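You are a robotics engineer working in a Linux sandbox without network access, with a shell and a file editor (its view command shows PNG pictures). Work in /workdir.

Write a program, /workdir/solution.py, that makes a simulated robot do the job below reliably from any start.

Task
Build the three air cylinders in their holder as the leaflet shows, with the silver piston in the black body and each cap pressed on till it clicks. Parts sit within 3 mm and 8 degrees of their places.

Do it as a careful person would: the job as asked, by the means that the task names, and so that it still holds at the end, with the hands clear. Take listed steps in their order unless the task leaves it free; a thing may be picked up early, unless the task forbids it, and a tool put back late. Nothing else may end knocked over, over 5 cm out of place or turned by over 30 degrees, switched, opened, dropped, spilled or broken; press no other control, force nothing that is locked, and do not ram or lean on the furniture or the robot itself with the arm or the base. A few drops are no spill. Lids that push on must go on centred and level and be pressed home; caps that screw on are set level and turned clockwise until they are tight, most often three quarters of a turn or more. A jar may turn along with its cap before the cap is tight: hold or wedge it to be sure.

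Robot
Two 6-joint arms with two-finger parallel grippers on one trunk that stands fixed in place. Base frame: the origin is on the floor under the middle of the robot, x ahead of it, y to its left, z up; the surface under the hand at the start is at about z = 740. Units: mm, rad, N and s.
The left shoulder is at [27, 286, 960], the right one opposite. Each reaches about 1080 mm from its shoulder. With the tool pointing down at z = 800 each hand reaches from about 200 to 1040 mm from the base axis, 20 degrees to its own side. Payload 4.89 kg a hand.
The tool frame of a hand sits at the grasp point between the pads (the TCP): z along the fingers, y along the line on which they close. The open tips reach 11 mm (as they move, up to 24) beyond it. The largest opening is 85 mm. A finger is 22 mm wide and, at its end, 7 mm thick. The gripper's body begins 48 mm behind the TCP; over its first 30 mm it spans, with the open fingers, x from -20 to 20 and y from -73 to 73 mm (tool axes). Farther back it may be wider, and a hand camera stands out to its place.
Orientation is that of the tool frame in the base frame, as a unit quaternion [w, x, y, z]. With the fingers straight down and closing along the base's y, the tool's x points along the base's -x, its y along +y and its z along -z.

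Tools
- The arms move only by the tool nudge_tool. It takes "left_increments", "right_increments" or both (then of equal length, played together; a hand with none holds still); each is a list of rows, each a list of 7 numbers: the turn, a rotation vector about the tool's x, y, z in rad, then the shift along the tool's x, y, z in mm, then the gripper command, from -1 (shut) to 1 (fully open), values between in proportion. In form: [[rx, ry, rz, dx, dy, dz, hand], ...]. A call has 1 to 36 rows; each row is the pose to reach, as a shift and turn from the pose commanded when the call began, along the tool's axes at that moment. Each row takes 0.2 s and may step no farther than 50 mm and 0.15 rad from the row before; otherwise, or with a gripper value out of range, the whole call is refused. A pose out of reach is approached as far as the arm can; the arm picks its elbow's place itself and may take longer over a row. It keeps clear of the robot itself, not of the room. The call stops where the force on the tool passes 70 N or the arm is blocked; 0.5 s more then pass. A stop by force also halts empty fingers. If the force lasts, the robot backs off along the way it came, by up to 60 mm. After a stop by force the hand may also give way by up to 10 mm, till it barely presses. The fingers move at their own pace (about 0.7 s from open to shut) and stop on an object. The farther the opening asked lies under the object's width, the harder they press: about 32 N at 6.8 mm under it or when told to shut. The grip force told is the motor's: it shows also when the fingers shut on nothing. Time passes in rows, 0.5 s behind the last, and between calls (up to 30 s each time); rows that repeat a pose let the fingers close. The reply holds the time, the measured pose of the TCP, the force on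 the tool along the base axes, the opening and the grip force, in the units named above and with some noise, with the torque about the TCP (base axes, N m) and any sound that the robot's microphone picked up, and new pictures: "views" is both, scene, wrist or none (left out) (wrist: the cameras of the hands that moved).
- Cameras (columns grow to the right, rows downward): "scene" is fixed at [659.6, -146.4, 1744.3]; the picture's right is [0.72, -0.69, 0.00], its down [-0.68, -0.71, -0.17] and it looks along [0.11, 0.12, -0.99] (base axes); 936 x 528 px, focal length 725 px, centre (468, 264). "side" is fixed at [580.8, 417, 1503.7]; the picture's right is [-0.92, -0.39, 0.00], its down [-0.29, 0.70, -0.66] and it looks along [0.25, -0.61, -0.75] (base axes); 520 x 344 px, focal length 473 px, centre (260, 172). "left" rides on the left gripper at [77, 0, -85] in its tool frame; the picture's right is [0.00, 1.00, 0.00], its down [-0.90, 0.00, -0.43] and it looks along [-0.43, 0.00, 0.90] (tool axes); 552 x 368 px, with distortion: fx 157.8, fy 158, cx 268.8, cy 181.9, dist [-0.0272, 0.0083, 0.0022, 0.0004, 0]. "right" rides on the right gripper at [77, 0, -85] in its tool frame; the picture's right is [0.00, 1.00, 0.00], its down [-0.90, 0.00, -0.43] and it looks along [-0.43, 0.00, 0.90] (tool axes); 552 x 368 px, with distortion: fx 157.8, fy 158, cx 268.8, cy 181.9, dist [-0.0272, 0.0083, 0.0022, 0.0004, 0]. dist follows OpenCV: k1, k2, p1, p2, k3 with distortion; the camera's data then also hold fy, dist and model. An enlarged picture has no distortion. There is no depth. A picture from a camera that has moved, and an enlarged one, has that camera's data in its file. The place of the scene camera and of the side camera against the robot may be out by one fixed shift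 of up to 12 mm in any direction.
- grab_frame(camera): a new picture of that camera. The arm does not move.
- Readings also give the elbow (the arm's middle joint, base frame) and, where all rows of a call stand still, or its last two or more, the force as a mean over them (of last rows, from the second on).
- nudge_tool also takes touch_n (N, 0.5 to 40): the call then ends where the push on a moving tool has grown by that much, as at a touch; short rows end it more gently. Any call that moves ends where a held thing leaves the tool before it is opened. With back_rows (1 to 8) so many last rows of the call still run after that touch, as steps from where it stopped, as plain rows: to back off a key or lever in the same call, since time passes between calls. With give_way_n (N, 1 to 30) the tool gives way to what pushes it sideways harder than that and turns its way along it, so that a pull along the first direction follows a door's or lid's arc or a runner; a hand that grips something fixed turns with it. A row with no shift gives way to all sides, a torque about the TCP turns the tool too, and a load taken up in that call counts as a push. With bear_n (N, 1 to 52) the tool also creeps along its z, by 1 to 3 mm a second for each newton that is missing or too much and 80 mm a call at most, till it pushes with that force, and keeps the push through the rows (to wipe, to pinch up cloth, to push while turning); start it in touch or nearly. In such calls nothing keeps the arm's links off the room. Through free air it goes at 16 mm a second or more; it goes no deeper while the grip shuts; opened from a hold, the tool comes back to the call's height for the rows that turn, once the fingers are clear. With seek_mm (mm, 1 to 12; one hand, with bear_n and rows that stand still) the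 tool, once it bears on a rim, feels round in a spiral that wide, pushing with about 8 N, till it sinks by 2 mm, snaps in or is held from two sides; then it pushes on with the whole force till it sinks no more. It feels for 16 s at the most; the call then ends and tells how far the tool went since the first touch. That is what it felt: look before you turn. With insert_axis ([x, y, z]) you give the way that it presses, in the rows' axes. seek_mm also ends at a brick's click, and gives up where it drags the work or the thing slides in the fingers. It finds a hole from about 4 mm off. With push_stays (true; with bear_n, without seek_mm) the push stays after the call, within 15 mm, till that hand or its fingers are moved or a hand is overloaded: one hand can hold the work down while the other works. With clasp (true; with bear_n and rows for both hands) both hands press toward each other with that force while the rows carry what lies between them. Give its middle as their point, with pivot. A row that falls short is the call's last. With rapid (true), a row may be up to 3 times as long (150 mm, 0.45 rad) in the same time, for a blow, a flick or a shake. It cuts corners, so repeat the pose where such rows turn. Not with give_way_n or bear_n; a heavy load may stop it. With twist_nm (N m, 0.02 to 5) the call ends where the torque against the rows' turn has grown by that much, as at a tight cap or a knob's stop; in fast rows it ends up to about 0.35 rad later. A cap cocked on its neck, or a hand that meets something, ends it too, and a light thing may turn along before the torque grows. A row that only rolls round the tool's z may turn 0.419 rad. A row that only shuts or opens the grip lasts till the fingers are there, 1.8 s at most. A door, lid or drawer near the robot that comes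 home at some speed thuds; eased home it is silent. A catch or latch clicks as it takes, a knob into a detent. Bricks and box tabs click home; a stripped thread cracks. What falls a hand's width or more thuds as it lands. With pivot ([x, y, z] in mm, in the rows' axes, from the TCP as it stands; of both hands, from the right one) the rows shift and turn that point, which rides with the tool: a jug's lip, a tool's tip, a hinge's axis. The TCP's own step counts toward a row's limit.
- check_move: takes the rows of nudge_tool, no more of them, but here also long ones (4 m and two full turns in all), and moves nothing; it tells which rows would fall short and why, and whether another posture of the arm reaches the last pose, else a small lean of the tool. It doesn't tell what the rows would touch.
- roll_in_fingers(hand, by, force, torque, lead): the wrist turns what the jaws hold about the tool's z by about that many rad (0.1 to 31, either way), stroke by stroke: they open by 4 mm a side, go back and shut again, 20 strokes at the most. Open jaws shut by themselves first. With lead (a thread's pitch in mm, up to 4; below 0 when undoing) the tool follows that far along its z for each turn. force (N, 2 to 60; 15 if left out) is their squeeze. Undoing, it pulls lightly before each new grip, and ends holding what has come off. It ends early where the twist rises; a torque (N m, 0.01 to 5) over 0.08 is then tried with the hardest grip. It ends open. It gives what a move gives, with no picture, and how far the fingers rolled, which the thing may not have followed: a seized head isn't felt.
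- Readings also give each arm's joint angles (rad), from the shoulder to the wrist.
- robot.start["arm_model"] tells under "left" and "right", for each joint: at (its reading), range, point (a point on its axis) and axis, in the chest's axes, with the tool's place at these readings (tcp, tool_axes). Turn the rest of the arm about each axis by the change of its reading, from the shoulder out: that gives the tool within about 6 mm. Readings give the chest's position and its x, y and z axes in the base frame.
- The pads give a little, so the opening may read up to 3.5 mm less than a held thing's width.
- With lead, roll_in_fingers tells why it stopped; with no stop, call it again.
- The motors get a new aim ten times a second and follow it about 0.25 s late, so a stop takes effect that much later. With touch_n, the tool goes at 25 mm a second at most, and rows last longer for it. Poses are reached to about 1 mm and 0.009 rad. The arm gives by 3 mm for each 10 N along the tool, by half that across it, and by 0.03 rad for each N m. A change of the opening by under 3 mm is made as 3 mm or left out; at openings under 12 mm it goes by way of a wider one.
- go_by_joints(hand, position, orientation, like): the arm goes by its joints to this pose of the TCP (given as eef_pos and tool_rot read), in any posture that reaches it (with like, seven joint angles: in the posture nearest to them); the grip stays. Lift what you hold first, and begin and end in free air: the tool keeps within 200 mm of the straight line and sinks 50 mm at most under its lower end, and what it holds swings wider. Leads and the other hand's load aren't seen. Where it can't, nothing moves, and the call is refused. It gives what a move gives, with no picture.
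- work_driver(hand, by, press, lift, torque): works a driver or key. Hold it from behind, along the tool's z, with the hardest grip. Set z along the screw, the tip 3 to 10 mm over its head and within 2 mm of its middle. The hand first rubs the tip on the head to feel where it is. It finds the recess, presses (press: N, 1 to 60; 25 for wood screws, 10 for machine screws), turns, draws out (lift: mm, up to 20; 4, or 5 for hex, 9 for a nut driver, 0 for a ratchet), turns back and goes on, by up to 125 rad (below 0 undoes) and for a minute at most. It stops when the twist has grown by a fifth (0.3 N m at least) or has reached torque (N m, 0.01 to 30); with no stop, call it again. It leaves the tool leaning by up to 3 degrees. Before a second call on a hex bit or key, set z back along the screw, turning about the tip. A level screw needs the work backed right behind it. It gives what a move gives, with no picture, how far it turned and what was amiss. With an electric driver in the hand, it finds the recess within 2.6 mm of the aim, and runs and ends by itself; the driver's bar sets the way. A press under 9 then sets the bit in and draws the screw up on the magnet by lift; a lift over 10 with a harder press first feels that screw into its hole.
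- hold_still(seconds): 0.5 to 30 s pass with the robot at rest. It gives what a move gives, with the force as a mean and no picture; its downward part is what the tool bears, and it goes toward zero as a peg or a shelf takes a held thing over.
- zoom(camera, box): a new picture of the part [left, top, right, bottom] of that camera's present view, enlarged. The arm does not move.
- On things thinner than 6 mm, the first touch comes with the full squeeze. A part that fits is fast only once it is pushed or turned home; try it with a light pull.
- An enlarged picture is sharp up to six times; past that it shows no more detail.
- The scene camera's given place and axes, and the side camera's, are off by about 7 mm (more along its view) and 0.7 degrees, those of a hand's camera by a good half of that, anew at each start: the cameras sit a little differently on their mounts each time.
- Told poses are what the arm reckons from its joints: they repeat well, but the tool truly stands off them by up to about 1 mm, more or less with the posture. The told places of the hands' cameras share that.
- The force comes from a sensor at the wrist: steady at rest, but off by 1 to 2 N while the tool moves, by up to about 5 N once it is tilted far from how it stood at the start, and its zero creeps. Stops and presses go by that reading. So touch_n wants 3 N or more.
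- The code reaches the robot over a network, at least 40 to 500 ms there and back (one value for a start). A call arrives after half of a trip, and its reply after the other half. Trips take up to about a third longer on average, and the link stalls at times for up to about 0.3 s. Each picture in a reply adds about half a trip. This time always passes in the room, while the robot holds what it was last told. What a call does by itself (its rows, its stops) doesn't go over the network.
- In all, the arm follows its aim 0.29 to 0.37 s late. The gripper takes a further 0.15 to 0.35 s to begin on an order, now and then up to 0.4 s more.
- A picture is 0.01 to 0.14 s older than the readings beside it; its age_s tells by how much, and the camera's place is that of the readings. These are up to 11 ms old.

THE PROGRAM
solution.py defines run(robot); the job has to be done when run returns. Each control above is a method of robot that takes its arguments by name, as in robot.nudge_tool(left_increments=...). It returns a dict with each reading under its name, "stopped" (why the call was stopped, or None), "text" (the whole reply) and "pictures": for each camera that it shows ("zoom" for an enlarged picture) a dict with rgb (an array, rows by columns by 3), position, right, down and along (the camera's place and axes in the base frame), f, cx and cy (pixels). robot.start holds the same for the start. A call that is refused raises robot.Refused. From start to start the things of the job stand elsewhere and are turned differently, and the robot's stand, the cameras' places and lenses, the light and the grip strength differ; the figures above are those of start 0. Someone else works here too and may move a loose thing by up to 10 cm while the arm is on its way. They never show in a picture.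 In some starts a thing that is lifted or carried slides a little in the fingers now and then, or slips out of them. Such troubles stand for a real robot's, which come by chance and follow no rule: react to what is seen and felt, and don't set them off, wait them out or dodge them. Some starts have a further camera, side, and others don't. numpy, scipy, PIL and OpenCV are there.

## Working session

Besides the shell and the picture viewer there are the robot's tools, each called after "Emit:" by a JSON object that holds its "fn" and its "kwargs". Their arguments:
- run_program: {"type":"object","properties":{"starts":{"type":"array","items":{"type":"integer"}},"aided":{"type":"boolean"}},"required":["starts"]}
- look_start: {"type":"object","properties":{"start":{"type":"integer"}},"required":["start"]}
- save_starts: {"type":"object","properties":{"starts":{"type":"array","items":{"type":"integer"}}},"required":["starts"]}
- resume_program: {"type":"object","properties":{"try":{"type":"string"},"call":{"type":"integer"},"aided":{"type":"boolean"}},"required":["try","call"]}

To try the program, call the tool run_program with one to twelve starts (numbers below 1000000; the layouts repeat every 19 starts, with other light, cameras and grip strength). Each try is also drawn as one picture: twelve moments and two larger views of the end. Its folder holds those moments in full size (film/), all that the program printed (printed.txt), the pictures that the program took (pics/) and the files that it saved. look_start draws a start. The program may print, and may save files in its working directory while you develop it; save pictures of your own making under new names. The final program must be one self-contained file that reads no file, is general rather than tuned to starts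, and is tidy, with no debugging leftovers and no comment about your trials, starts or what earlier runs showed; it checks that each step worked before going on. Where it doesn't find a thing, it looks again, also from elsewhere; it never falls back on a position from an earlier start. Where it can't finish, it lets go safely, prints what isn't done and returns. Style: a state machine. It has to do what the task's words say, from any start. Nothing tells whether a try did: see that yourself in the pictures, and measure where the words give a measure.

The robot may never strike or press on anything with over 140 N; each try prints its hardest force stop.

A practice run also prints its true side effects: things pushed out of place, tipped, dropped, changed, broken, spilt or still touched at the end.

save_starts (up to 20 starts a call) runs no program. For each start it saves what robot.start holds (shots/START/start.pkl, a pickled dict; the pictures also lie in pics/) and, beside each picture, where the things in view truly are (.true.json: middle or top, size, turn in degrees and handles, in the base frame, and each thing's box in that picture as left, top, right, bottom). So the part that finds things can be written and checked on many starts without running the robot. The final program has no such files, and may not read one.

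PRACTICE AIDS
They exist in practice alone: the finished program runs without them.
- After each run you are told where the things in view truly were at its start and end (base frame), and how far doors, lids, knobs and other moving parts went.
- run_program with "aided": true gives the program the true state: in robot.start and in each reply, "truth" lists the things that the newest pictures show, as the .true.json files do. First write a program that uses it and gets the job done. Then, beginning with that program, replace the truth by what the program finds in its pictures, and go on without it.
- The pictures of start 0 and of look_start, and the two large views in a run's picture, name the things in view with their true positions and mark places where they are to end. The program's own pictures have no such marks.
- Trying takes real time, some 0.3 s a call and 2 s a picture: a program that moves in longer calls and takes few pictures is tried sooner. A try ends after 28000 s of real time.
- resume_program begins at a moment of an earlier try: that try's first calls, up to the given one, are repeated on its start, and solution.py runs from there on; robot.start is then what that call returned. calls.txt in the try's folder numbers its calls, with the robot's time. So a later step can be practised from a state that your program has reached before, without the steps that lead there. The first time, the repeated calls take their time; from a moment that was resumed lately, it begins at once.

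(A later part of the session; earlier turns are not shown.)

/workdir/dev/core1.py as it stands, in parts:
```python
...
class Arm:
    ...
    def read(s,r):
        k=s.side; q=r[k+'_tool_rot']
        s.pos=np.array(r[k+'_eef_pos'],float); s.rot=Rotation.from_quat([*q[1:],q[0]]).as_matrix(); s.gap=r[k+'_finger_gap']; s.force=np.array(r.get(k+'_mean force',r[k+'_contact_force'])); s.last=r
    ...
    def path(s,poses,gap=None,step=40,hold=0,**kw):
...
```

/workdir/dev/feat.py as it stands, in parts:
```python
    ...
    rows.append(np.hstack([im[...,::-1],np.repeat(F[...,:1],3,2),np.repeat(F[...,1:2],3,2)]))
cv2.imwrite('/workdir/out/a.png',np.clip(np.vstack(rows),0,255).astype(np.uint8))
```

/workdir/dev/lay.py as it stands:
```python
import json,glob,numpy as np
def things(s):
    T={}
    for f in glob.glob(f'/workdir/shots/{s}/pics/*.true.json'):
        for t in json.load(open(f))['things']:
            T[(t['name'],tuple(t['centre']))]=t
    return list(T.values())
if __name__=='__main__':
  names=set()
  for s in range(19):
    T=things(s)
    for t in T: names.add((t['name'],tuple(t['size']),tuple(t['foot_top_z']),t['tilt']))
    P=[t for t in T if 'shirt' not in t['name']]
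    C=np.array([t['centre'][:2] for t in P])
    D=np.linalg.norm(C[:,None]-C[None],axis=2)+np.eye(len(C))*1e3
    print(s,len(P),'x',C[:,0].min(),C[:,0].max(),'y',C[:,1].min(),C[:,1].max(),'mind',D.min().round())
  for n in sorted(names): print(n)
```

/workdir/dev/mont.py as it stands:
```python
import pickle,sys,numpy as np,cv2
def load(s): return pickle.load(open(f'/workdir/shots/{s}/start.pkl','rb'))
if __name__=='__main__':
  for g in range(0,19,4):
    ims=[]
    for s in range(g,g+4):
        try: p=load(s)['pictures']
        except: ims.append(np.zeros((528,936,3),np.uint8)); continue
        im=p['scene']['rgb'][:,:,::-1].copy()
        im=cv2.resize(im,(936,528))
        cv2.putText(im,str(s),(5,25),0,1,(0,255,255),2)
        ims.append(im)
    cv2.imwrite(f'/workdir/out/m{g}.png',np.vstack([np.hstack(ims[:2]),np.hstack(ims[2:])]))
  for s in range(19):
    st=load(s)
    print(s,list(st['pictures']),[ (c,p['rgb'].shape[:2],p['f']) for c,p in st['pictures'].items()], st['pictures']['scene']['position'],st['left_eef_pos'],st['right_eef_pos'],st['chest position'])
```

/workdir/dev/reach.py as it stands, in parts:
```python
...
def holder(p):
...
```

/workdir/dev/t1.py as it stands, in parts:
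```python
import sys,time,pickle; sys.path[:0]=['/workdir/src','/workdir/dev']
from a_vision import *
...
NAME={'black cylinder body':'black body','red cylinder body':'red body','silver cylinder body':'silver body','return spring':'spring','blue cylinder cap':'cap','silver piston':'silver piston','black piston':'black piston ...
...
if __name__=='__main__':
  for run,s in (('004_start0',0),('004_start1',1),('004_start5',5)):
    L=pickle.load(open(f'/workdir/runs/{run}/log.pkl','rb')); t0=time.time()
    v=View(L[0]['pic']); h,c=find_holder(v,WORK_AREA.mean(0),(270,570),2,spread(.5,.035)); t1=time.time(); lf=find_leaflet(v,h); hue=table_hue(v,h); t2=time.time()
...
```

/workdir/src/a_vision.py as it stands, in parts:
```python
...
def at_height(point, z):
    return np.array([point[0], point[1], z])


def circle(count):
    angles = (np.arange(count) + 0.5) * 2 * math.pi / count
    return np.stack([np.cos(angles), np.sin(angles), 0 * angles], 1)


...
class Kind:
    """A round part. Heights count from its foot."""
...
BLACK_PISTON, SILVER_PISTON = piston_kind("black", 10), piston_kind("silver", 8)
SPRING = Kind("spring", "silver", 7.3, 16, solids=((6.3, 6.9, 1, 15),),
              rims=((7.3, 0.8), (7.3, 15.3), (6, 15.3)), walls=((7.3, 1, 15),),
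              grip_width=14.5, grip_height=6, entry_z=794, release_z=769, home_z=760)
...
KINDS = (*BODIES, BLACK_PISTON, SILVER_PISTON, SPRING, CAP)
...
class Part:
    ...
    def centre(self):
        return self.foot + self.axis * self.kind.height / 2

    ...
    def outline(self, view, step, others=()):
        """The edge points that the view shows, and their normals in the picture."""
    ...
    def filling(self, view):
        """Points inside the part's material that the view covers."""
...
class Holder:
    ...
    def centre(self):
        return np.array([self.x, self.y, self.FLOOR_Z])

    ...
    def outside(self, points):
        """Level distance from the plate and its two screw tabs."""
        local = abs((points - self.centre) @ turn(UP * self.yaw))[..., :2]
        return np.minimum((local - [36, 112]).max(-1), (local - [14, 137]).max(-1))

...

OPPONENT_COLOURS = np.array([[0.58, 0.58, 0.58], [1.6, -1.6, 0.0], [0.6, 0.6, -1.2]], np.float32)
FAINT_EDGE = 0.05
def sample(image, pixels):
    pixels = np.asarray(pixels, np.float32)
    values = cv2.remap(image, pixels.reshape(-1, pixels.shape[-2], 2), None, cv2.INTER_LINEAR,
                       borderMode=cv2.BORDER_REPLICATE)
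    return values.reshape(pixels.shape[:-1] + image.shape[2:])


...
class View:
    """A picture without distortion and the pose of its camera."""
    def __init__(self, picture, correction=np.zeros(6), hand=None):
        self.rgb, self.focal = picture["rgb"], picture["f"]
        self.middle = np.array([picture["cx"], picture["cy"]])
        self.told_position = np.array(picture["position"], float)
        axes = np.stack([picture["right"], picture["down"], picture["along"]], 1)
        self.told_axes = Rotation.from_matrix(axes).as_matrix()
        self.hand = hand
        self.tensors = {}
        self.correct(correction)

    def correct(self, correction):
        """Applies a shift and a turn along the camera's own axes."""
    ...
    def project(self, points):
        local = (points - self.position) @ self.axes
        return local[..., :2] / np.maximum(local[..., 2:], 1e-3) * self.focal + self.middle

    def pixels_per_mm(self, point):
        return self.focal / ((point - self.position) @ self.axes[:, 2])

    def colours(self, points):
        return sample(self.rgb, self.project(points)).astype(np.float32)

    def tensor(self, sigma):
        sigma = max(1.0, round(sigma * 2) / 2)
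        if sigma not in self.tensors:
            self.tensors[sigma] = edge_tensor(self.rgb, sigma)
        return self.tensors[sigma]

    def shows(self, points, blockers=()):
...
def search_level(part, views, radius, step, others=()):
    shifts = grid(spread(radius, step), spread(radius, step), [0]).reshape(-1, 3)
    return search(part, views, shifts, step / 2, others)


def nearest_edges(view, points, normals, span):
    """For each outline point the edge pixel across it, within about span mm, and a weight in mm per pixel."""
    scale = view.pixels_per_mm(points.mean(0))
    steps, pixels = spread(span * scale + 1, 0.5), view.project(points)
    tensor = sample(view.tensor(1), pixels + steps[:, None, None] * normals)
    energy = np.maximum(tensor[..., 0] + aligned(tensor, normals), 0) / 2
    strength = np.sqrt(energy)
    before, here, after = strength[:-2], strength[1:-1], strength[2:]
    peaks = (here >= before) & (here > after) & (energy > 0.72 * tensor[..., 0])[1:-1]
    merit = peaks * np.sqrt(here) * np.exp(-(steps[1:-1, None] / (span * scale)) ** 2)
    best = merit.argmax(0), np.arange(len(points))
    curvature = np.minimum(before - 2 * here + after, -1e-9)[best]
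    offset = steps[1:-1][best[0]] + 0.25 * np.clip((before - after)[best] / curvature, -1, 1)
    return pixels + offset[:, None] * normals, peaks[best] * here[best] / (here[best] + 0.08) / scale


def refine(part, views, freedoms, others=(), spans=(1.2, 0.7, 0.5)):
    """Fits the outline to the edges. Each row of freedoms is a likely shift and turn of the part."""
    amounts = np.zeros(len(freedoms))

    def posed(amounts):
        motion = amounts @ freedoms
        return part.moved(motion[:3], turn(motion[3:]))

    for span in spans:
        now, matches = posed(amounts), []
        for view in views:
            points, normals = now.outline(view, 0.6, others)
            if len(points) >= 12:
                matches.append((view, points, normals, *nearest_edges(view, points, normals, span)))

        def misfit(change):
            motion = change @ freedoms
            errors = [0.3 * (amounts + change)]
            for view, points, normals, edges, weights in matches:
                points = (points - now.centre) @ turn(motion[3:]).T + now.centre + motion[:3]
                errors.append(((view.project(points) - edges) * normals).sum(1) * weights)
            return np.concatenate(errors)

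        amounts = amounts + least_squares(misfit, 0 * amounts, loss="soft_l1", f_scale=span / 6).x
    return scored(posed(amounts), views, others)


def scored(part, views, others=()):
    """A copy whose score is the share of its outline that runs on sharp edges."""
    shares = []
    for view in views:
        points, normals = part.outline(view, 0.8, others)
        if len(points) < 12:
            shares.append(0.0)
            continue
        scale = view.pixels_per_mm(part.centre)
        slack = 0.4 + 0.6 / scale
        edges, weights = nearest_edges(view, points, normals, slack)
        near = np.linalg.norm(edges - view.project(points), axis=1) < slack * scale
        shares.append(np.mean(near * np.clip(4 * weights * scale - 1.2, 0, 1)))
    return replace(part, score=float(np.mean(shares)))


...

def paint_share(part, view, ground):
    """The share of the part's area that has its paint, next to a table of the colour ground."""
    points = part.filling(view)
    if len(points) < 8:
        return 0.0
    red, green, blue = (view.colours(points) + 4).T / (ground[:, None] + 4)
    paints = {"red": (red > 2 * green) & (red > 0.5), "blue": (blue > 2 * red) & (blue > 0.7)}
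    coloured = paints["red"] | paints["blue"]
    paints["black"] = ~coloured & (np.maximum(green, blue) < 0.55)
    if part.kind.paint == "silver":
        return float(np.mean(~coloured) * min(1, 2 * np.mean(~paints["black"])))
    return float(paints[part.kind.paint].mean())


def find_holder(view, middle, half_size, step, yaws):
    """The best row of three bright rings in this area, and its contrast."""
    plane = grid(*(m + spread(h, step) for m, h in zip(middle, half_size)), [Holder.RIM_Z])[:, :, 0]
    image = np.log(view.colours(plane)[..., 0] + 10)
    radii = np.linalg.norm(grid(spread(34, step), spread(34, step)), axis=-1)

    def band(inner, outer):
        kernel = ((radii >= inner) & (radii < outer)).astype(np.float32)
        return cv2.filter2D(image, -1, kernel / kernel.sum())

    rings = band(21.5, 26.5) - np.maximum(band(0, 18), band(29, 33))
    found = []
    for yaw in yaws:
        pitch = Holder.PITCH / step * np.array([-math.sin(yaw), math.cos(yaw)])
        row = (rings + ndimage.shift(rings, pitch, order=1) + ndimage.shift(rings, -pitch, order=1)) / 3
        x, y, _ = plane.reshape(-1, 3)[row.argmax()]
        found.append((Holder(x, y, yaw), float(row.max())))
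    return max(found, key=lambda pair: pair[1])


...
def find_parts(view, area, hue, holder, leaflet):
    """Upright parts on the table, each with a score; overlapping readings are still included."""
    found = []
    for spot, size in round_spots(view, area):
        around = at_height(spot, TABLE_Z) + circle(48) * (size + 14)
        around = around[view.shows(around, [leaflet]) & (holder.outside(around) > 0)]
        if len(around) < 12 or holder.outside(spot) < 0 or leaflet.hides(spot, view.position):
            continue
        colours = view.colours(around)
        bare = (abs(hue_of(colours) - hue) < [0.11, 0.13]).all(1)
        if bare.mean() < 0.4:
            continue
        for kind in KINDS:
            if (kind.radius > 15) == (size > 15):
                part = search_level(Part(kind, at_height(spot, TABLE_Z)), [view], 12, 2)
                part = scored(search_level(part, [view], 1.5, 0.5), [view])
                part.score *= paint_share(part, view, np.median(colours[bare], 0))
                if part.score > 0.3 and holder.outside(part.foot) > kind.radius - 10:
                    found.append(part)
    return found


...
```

```bash
cd /workdir/dev; cat > /tmp/m.py <<'E'
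import sys; sys.path.insert(0,'/workdir/dev')
from t1 import *
K={k.name:k for k in KINDS}; rows=[]
for run,s in (('004_start0',0),('004_start1',1),('004_start5',5)):
    L=pickle.load(open(f'/workdir/runs/{run}/log.pkl','rb')); V=[View(l['pic']) for l in L if l['tag']=='scenez']
    print([np.median(np.sqrt(v.tensor(1)[...,0])).round(3) for v in V],[np.median(np.sqrt(View(l['pic']).tensor(1)[...,0])).round(3) for l in L if l['tag']=='top'])
    a=[];b=[]
    for t in sorted(things(s),key=lambda t:t['name']):
        if t['name'] not in NAME: continue
        p=Part(K[NAME[t['name']]],at_height(t['centre'],740))
        v=[v for v in V if v.shows(p.centre[None])[0]][0]
        p=scored(search_level(search_level(p,[v],22,1.5),[v],1.5,.5),[v]); u=v.project(p.centre)
        im=cv2.resize(cv2.getRectSubPix(v.rgb,(80,80),tuple(u))[...,::-1],(160,160),interpolation=cv2.INTER_CUBIC)
        e=cv2.resize(cv2.getRectSubPix(np.sqrt(v.tensor(1)[...,0]),(80,80),tuple(u)),(160,160)); e=cv2.cvtColor(np.clip(e*400,0,255).astype(np.uint8),8)
        for q in (v.project(p.outline(v,2)[0])-u)*2+79.5: e[int(np.clip(q[1],0,159)),int(np.clip(q[0],0,159))]=(0,0,255)
        cv2.putText(im,f'{p.score:.2f}',(2,12),0,.45,(0,255,255)); a.append(im); b.append(e)
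    rows+=[np.hstack(a),np.hstack(b)]
cv2.imwrite('/workdir/out/a.png',np.vstack(rows))
E
python /tmp/m.py | sed 's/np.float32//g'
```

```text
[(0.036), (0.04), (0.036), (0.033)] [(0.078), (0.049), (0.061), (0.05), (0.046), (0.074), (0.044), (0.046), (0.045), (0.048), (0.051), (0.05)]Traceback (most recent call last):
  File "/tmp/m.py", line 11, in <module>
    v=[v for v in V if v.shows(p.centre[None])[0]][0]
      ~~~~~~~~~~~~~~~~~~~~~~~~~~~~~~~~~~~~~~~~~~~~^^^
IndexError: list index out of range
```

View /workdir/out/a.png

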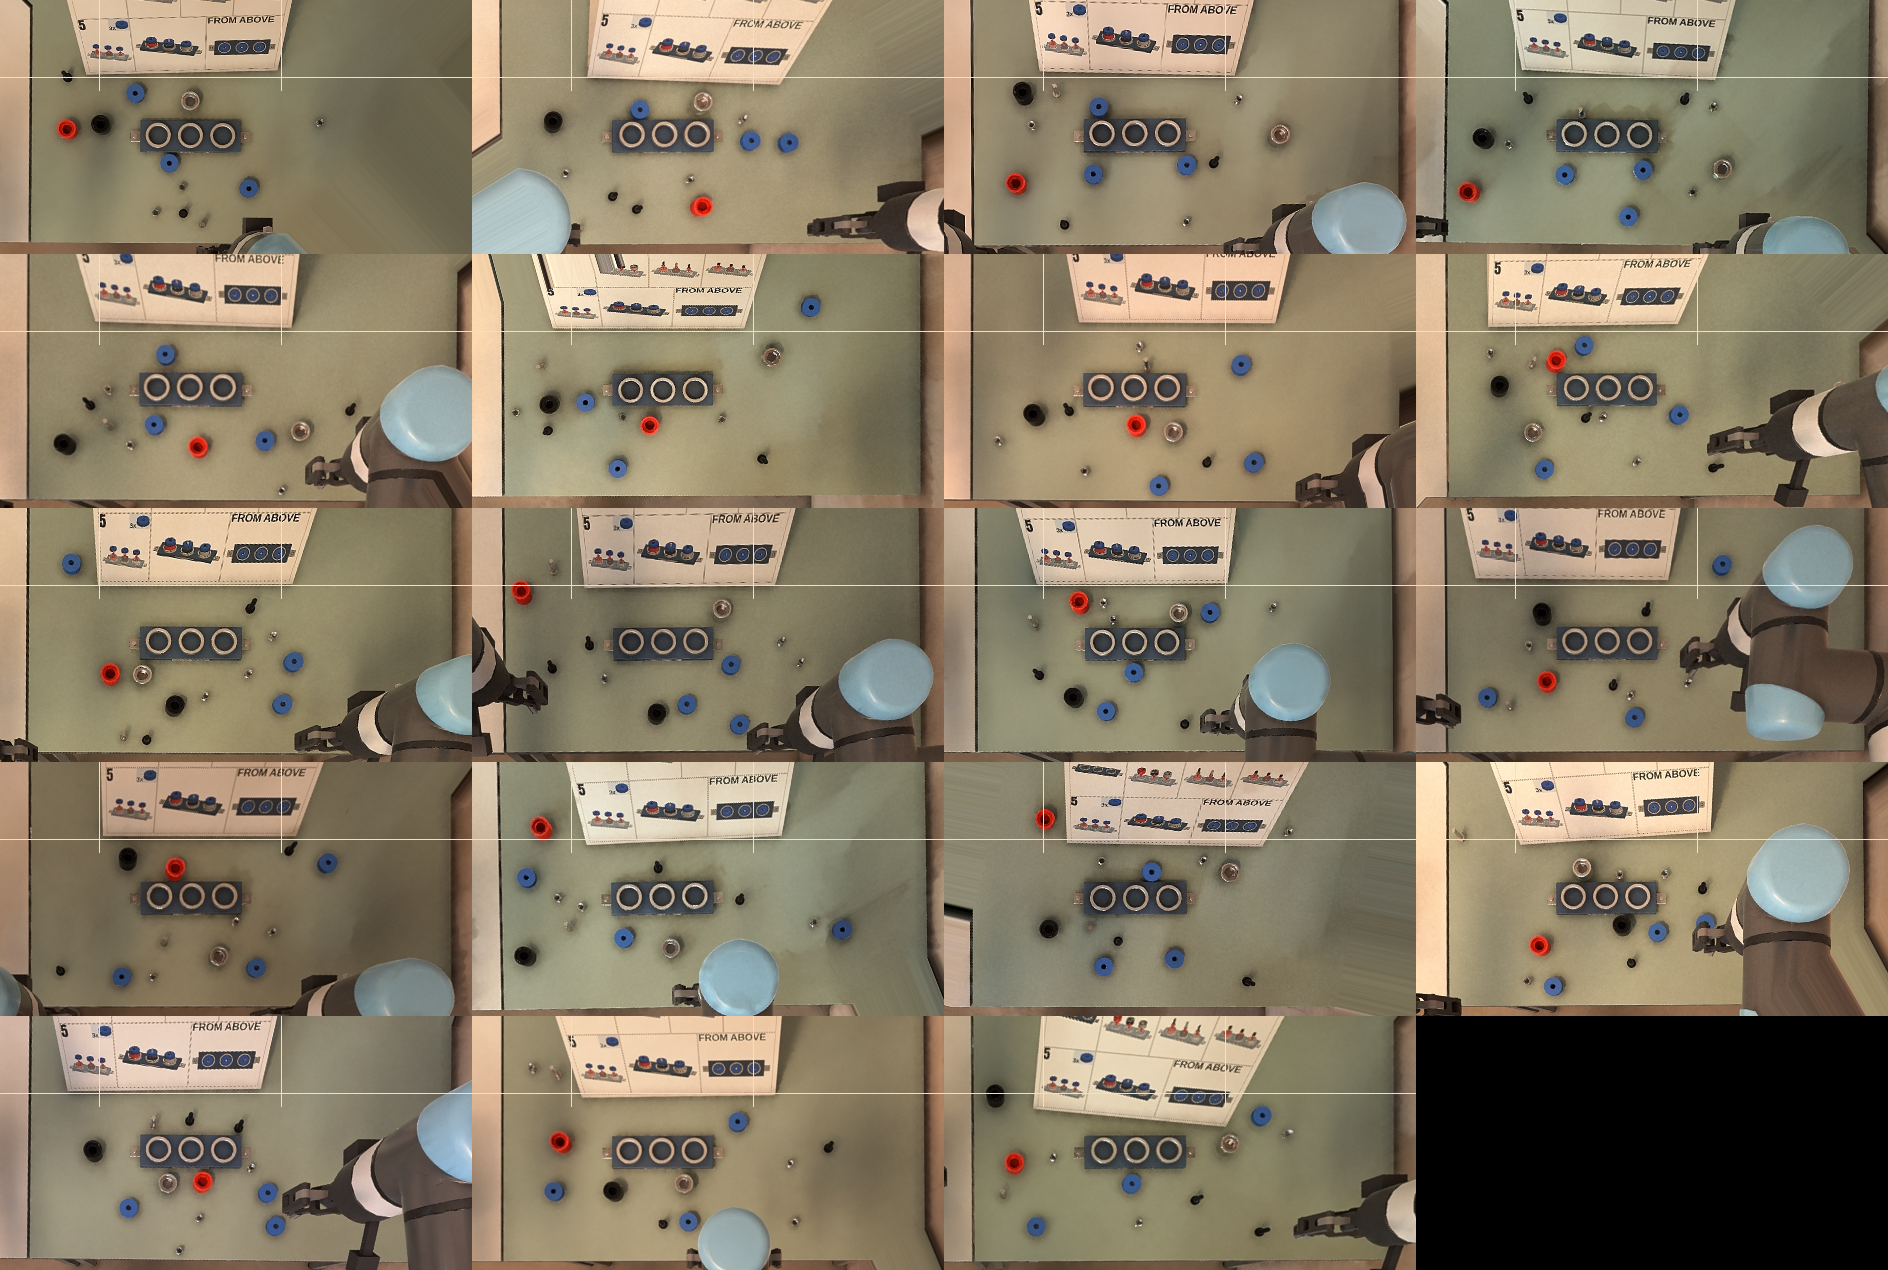

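```bash
cd /workdir/dev; sed -i 's/v=\[v for v in V if v.shows(p.centre\[None\])\[0\]\]\[0\]/v=min(V,key=lambda v:abs((v.project(p.centre)-[468,264])\/[468,264]).max())/' /tmp/m.py; python /tmp/m.py | sed 's/np.float32//g'
```

```text
[(0.036), (0.04), (0.036), (0.033)] [(0.078), (0.049), (0.061), (0.05), (0.046), (0.074), (0.044), (0.046), (0.045), (0.048), (0.051), (0.05)]
[(0.071), (0.068), (0.074), (0.079)] [(0.066), (0.063), (0.062), (0.06), (0.06), (0.042), (0.058), (0.054), (0.047), (0.05), (0.05), (0.054)]
[(0.057), (0.06), (0.073), (0.062)] [(0.064), (0.067), (0.06), (0.051), (0.046), (0.056), (0.052), (0.055), (0.051), (0.055), (0.058), (0.057)]
```

View /workdir/out/a.png

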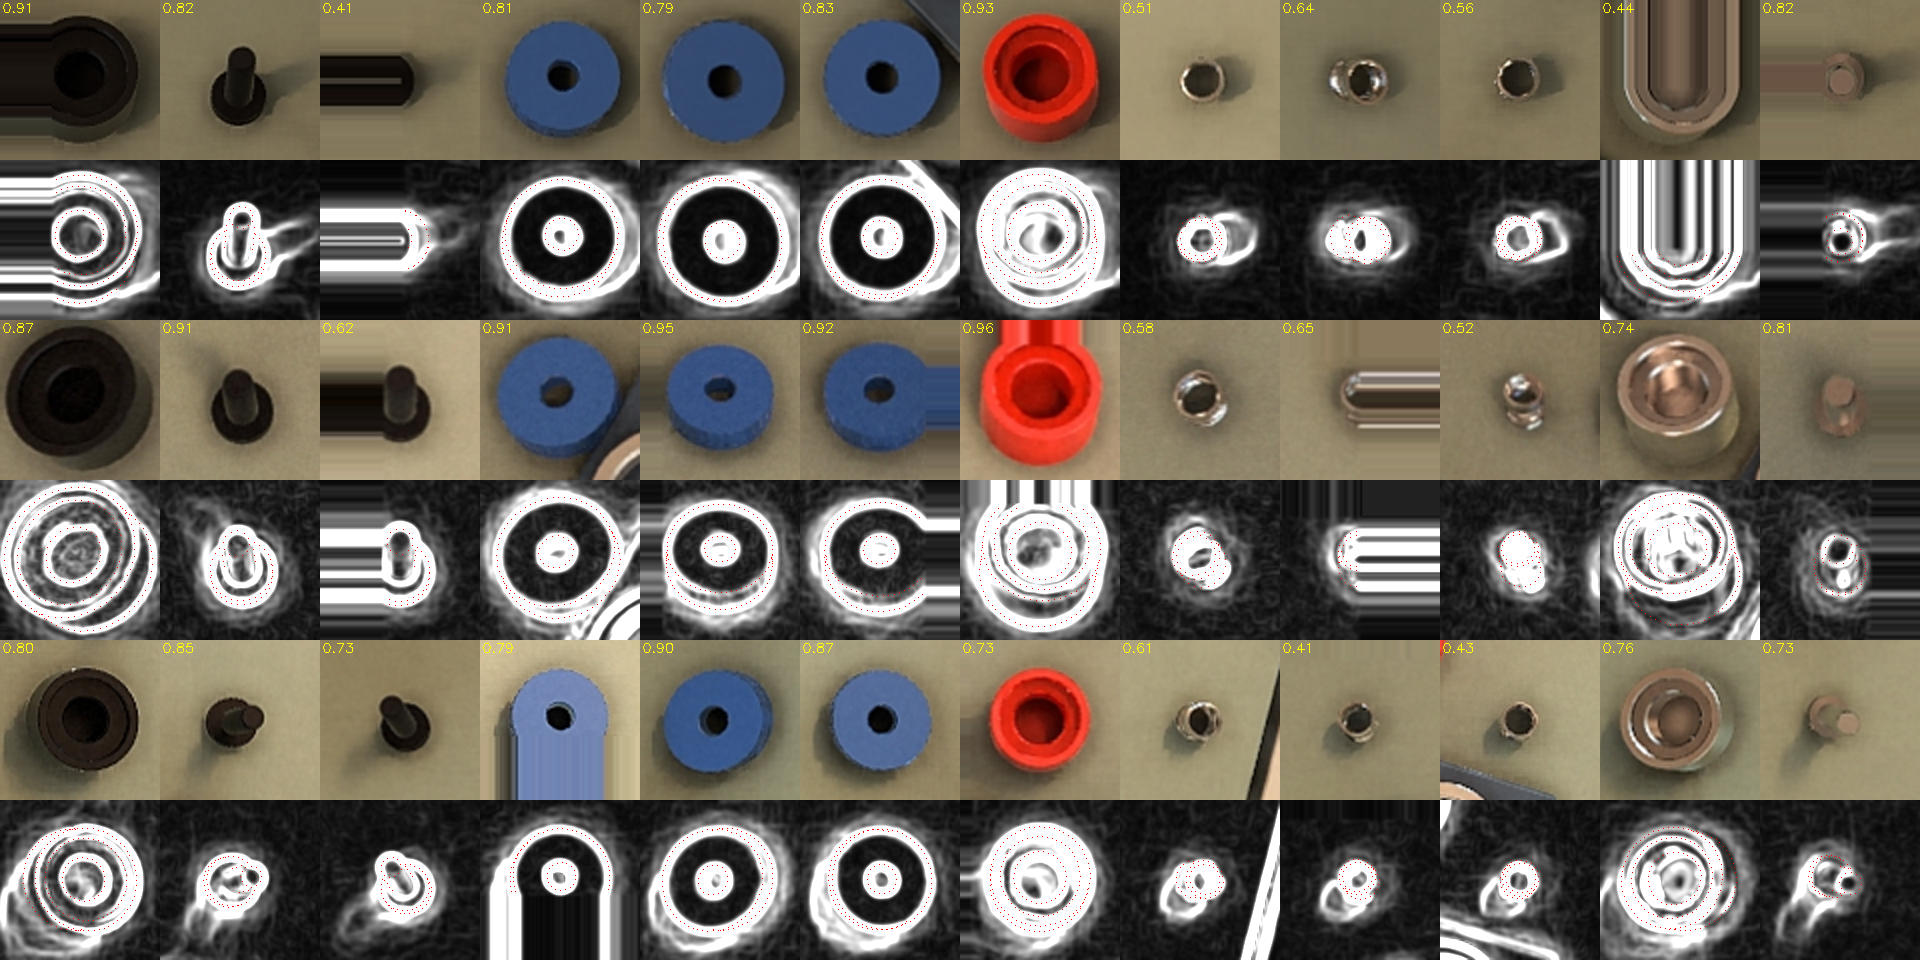

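```bash
cd /workdir/src; python - <<'E'
s=open('a_vision.py').read()
s=s.replace('''    """For each outline point the edge pixel across it, within about span mm, and a weight in mm per pixel."""''','''    """For each outline point the edge pixel across it, within about span mm, and the edge's strength."""''')
s=s.replace('''peaks[best] * here[best] / (here[best] + 0.08) / scale''','''(peaks * here)[best]''')
s=s.replace('''                matches.append((view, points, normals, *nearest_edges(view, points, normals, span)))
''','''                edges, strength = nearest_edges(view, points, normals, span)
                weights = strength / (strength + 3 * view.grain) / view.pixels_per_mm(now.centre)
                matches.append((view, points, normals, edges, weights))
''')
s=s.replace('''        edges, weights = nearest_edges(view, points, normals, slack)''','''        edges, strength = nearest_edges(view, points, normals, slack)''')
s=s.replace('''np.clip(4 * weights * scale - 1.2, 0, 1)))''','''np.clip((strength - 1.8 * view.grain) / 0.1, 0, 1)))''')
s=s.replace('''        self.correct(correction)

    def correct''','''        self.grain = max(0.04, 1.3 * math.sqrt(np.percentile(self.tensor(1)[..., 0], 25)))
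        self.correct(correction)

    def correct''')
s=s.replace('Kind("spring", "silver",','Kind("spring", "wire",')
a=s.index('def paint_share'); b=s.index('def find_holder')
s=s[:a]+'''def paint_share(part, view, ground):
    """How much of the part's area looks like its paint, next to a table of the colour ground; 0 to 1."""
    points = part.filling(view)
    if len(points) < 8:
        return 0.0
    red, green, blue = (view.colours(points) + 4).T / (ground[:, None] + 4)
    is_red, is_blue = (red > 2 * green) & (red > 0.5), (blue > 2 * red) & (blue > 0.7)
    plain = ~is_red & ~is_blue
    dark = plain & (np.maximum(green, blue) < 0.55)
    busy = sample(view.tensor(1), view.project(points))[:, 0] > 0.35 ** 2
    metal = plain.mean() * min(1, 2 * np.mean(~dark))
    return float({"red": is_red.mean(), "blue": is_blue.mean(), "black": dark.mean(),
                  "silver": metal * min(1, 2.5 * np.mean(busy | (red > 1.06 * green))),
                  "wire": metal * min(1, 1.3 * busy.mean())}[part.kind.paint])


'''+s[b:]
s=s.replace('''    return replace(part, score=float(np.mean(shares)))''','''    return replace(part, score=float(np.mean(shares)) * (1.35 if part.kind is SPRING else 1))''')
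s=s.replace('''                if part.score > 0.3 and holder.outside(part.foot) > kind.radius - 10:''','''                whole = view.shows(part.foot + circle(8) * kind.radius).mean() > 0.7
                if part.score > 0.3 and whole and holder.outside(part.foot) > kind.radius - 10:''')
open('a_vision.py','w').write(s)
E
cd ../dev; python t1.py 6 | cut -c1-400
```

```text
[ 0.08 -0.26] 7.263718843460083
004_start0 ok 11 min [('black piston', 0.66), ('cap', 0.68)] MISS ['silver body'] BAD 2 [('spring', 0.37, [676.0, 402.0], ''), ('spring', 0.34, [910.0, -144.0], 'silver body')]
[ 0.08 -0.22] 7.046442747116089
004_start1 ok 10 min [('spring', 0.7), ('silver body', 0.74)] MISS ['spring', 'black piston'] BAD 0 []
[ 0.06 -0.24] 9.321574926376343
004_start5 ok 11 min [('spring', 0.55), ('spring', 0.58)] MISS ['cap'] BAD 2 [('spring', 0.43, [936.0, -410.0], ''), ('spring', 0.37, [717.0, 292.0], '')]
0 leaf 142 20 0.02 ok 11 min [('spring', 0.43), ('spring', 0.44)] MISS ['silver piston'] BAD 15 [('spring', 0.78, [638.0, -174.0], 'silver piston'), ('spring', 0.54, [628.0, -319.0], ''), ('spring', 0.53, [659.0, -188.0], 'silver piston'), ('spring', 0.48, [566.0, -222.0], '')]
1 leaf 121 -48 -0.04 ok 11 min [('black piston', 0.42), ('spring', 0.53)] MISS ['silver piston'] BAD 7 [('spring', 0.67, [646.0, -448.0], ''), ('spring', 0.54, [630.0, -450.0], ''), ('spring', 0.45, [645.0, -410.0], ''), ('spring', 0.44, [643.0, -392.0], '')]
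2 leaf 139 -12 -0.04 ok 12 min [('spring', 0.32), ('black body', 0.44)] MISS [] BAD 16 [('spring', 0.57, [604.0, -295.0], ''), ('spring', 0.56, [990.0, 134.0], ''), ('spring', 0.47, [678.0, 379.0], ''), ('spring', 0.43, [683.0, 400.0], '')]
3 leaf 136 -28 -0.04 ok 10 min [('silver piston', 0.33), ('red body', 0.46)] MISS ['spring', 'spring'] BAD 25 [('spring', 0.6, [596.0, -320.0], ''), ('spring', 0.52, [666.0, 302.0], ''), ('spring', 0.52, [653.0, 283.0], ''), ('spring', 0.52, [1028.0, -364.0], '')]
4 leaf 145 -12 -0.04 ok 9 min [('black body', 0.47), ('red body', 0.6)] MISS ['spring', 'spring', 'spring'] BAD 21 [('spring', 0.83, [644.0, -280.0], ''), ('spring', 0.5, [817.0, -40.0], ''), ('spring', 0.44, [710.0, 402.0], ''), ('spring', 0.43, [794.0, -456.0], '')]
5 leaf 136 32 0.00 ok 11 min [('spring', 0.39), ('black piston', 0.41)] MISS ['silver piston'] BAD 10 [('spring', 0.56, [892.0, 94.0], 'silver piston'), ('spring', 0.48, [886.0, 298.0], ''), ('spring', 0.45, [832.0, 68.0], 'black body'), ('spring', 0.42, [888.0, -89.0], '')]
```

```bash
cd /workdir/dev; python - <<'E'
from mont import load
import numpy as np
st=load(0); print(st['arm_model']['right'])
print({k:v for k,v in st['pictures']['left'].items() if k!='rgb'})
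print([(load(s)['chest position'],load(s)['arm_model']['right']['joints'][0]['point'] if 'joints' in st['arm_model']['right'] else 0,load(s)['pictures']['left']['f'],load(s)['pictures']['scene']['f']) for s in (1,4,9,14,18)])
E
sed -n 20,26p ../runs/004_start0/calls.txt | cut -c1-250
```

```text
{'at': [0.085, 0.17872, 0.0, 1.54654, 1.72508, 1.57149, 0.08412], 'range': [[-2.96706, 2.96706], [-1.65806, 1.95477], [0.0, 0.0], [0.03491, 2.86234], [-1.15192, 4.76475], [-2.96706, 2.96706], [-3.05433, 3.05433]], 'point': [[60.0, -420.0, 0.0], [48.3, -282.5, 0.0], [48.3, -282.5, 0.0], [134.7, -406.6, 418.2], [520.6, -373.7, 357.9], [509.8, -247.2, 357.9], [609.4, -238.8, 257.9]], 'axis': [[0.0, 0.0, 1.0], [-0.0849, 0.9964, 0.0], [0.0, 0.0, 0.0], [-0.0849, 0.9964, 0.0], [0.0849, -0.9964, 0.0], [-0.9964, -0.0849, 0.0002], [-0.0002, -0.0007, -1.0]], 'slides': [False, False, False, False, False, False, False], 'tcp': [609.4, -238.9, 115.9], 'tool_axes': [[-1.0, -0.0009, 0.0002], [-0.0009, 1.0, -0.0007], [-0.0002, -0.0007, -1.0]]}
{'position': array([ 457.4,  165.7, 1115.8]), 'right': array([ 0.0024,  1.    , -0.0011]), 'down': array([ 0.9026, -0.0017,  0.4306]), 'along': array([ 0.4306, -0.002 , -0.9026]), 'f': 157.8, 'cx': 268.8, 'cy': 181.9, 'fy': 158.0, 'dist': array([-0.0272,  0.0083,  0.0022,  0.0004,  0.    ]), 'model': 'radial', 'age_s': 0.05}
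[([0.0, -0.1, 960.1], 0, 157.8, 717.4), ([0.1, -0.0, 959.9], 0, 157.8, 587.6), ([0.2, 0.2, 960.1], 0, 157.8, 660.1), ([-0.1, -0.1, 960.1], 0, 157.8, 654.2), ([0.1, 0.0, 960.1], 0, 157.8, 535.8)]
20 25.6 s zoom
21 27.8 s nudge_tool
22 27.9 s zoom
23 29.5 s nudge_tool
24 29.6 s zoom
25 31.2 s nudge_tool
26 31.4 s zoom
```

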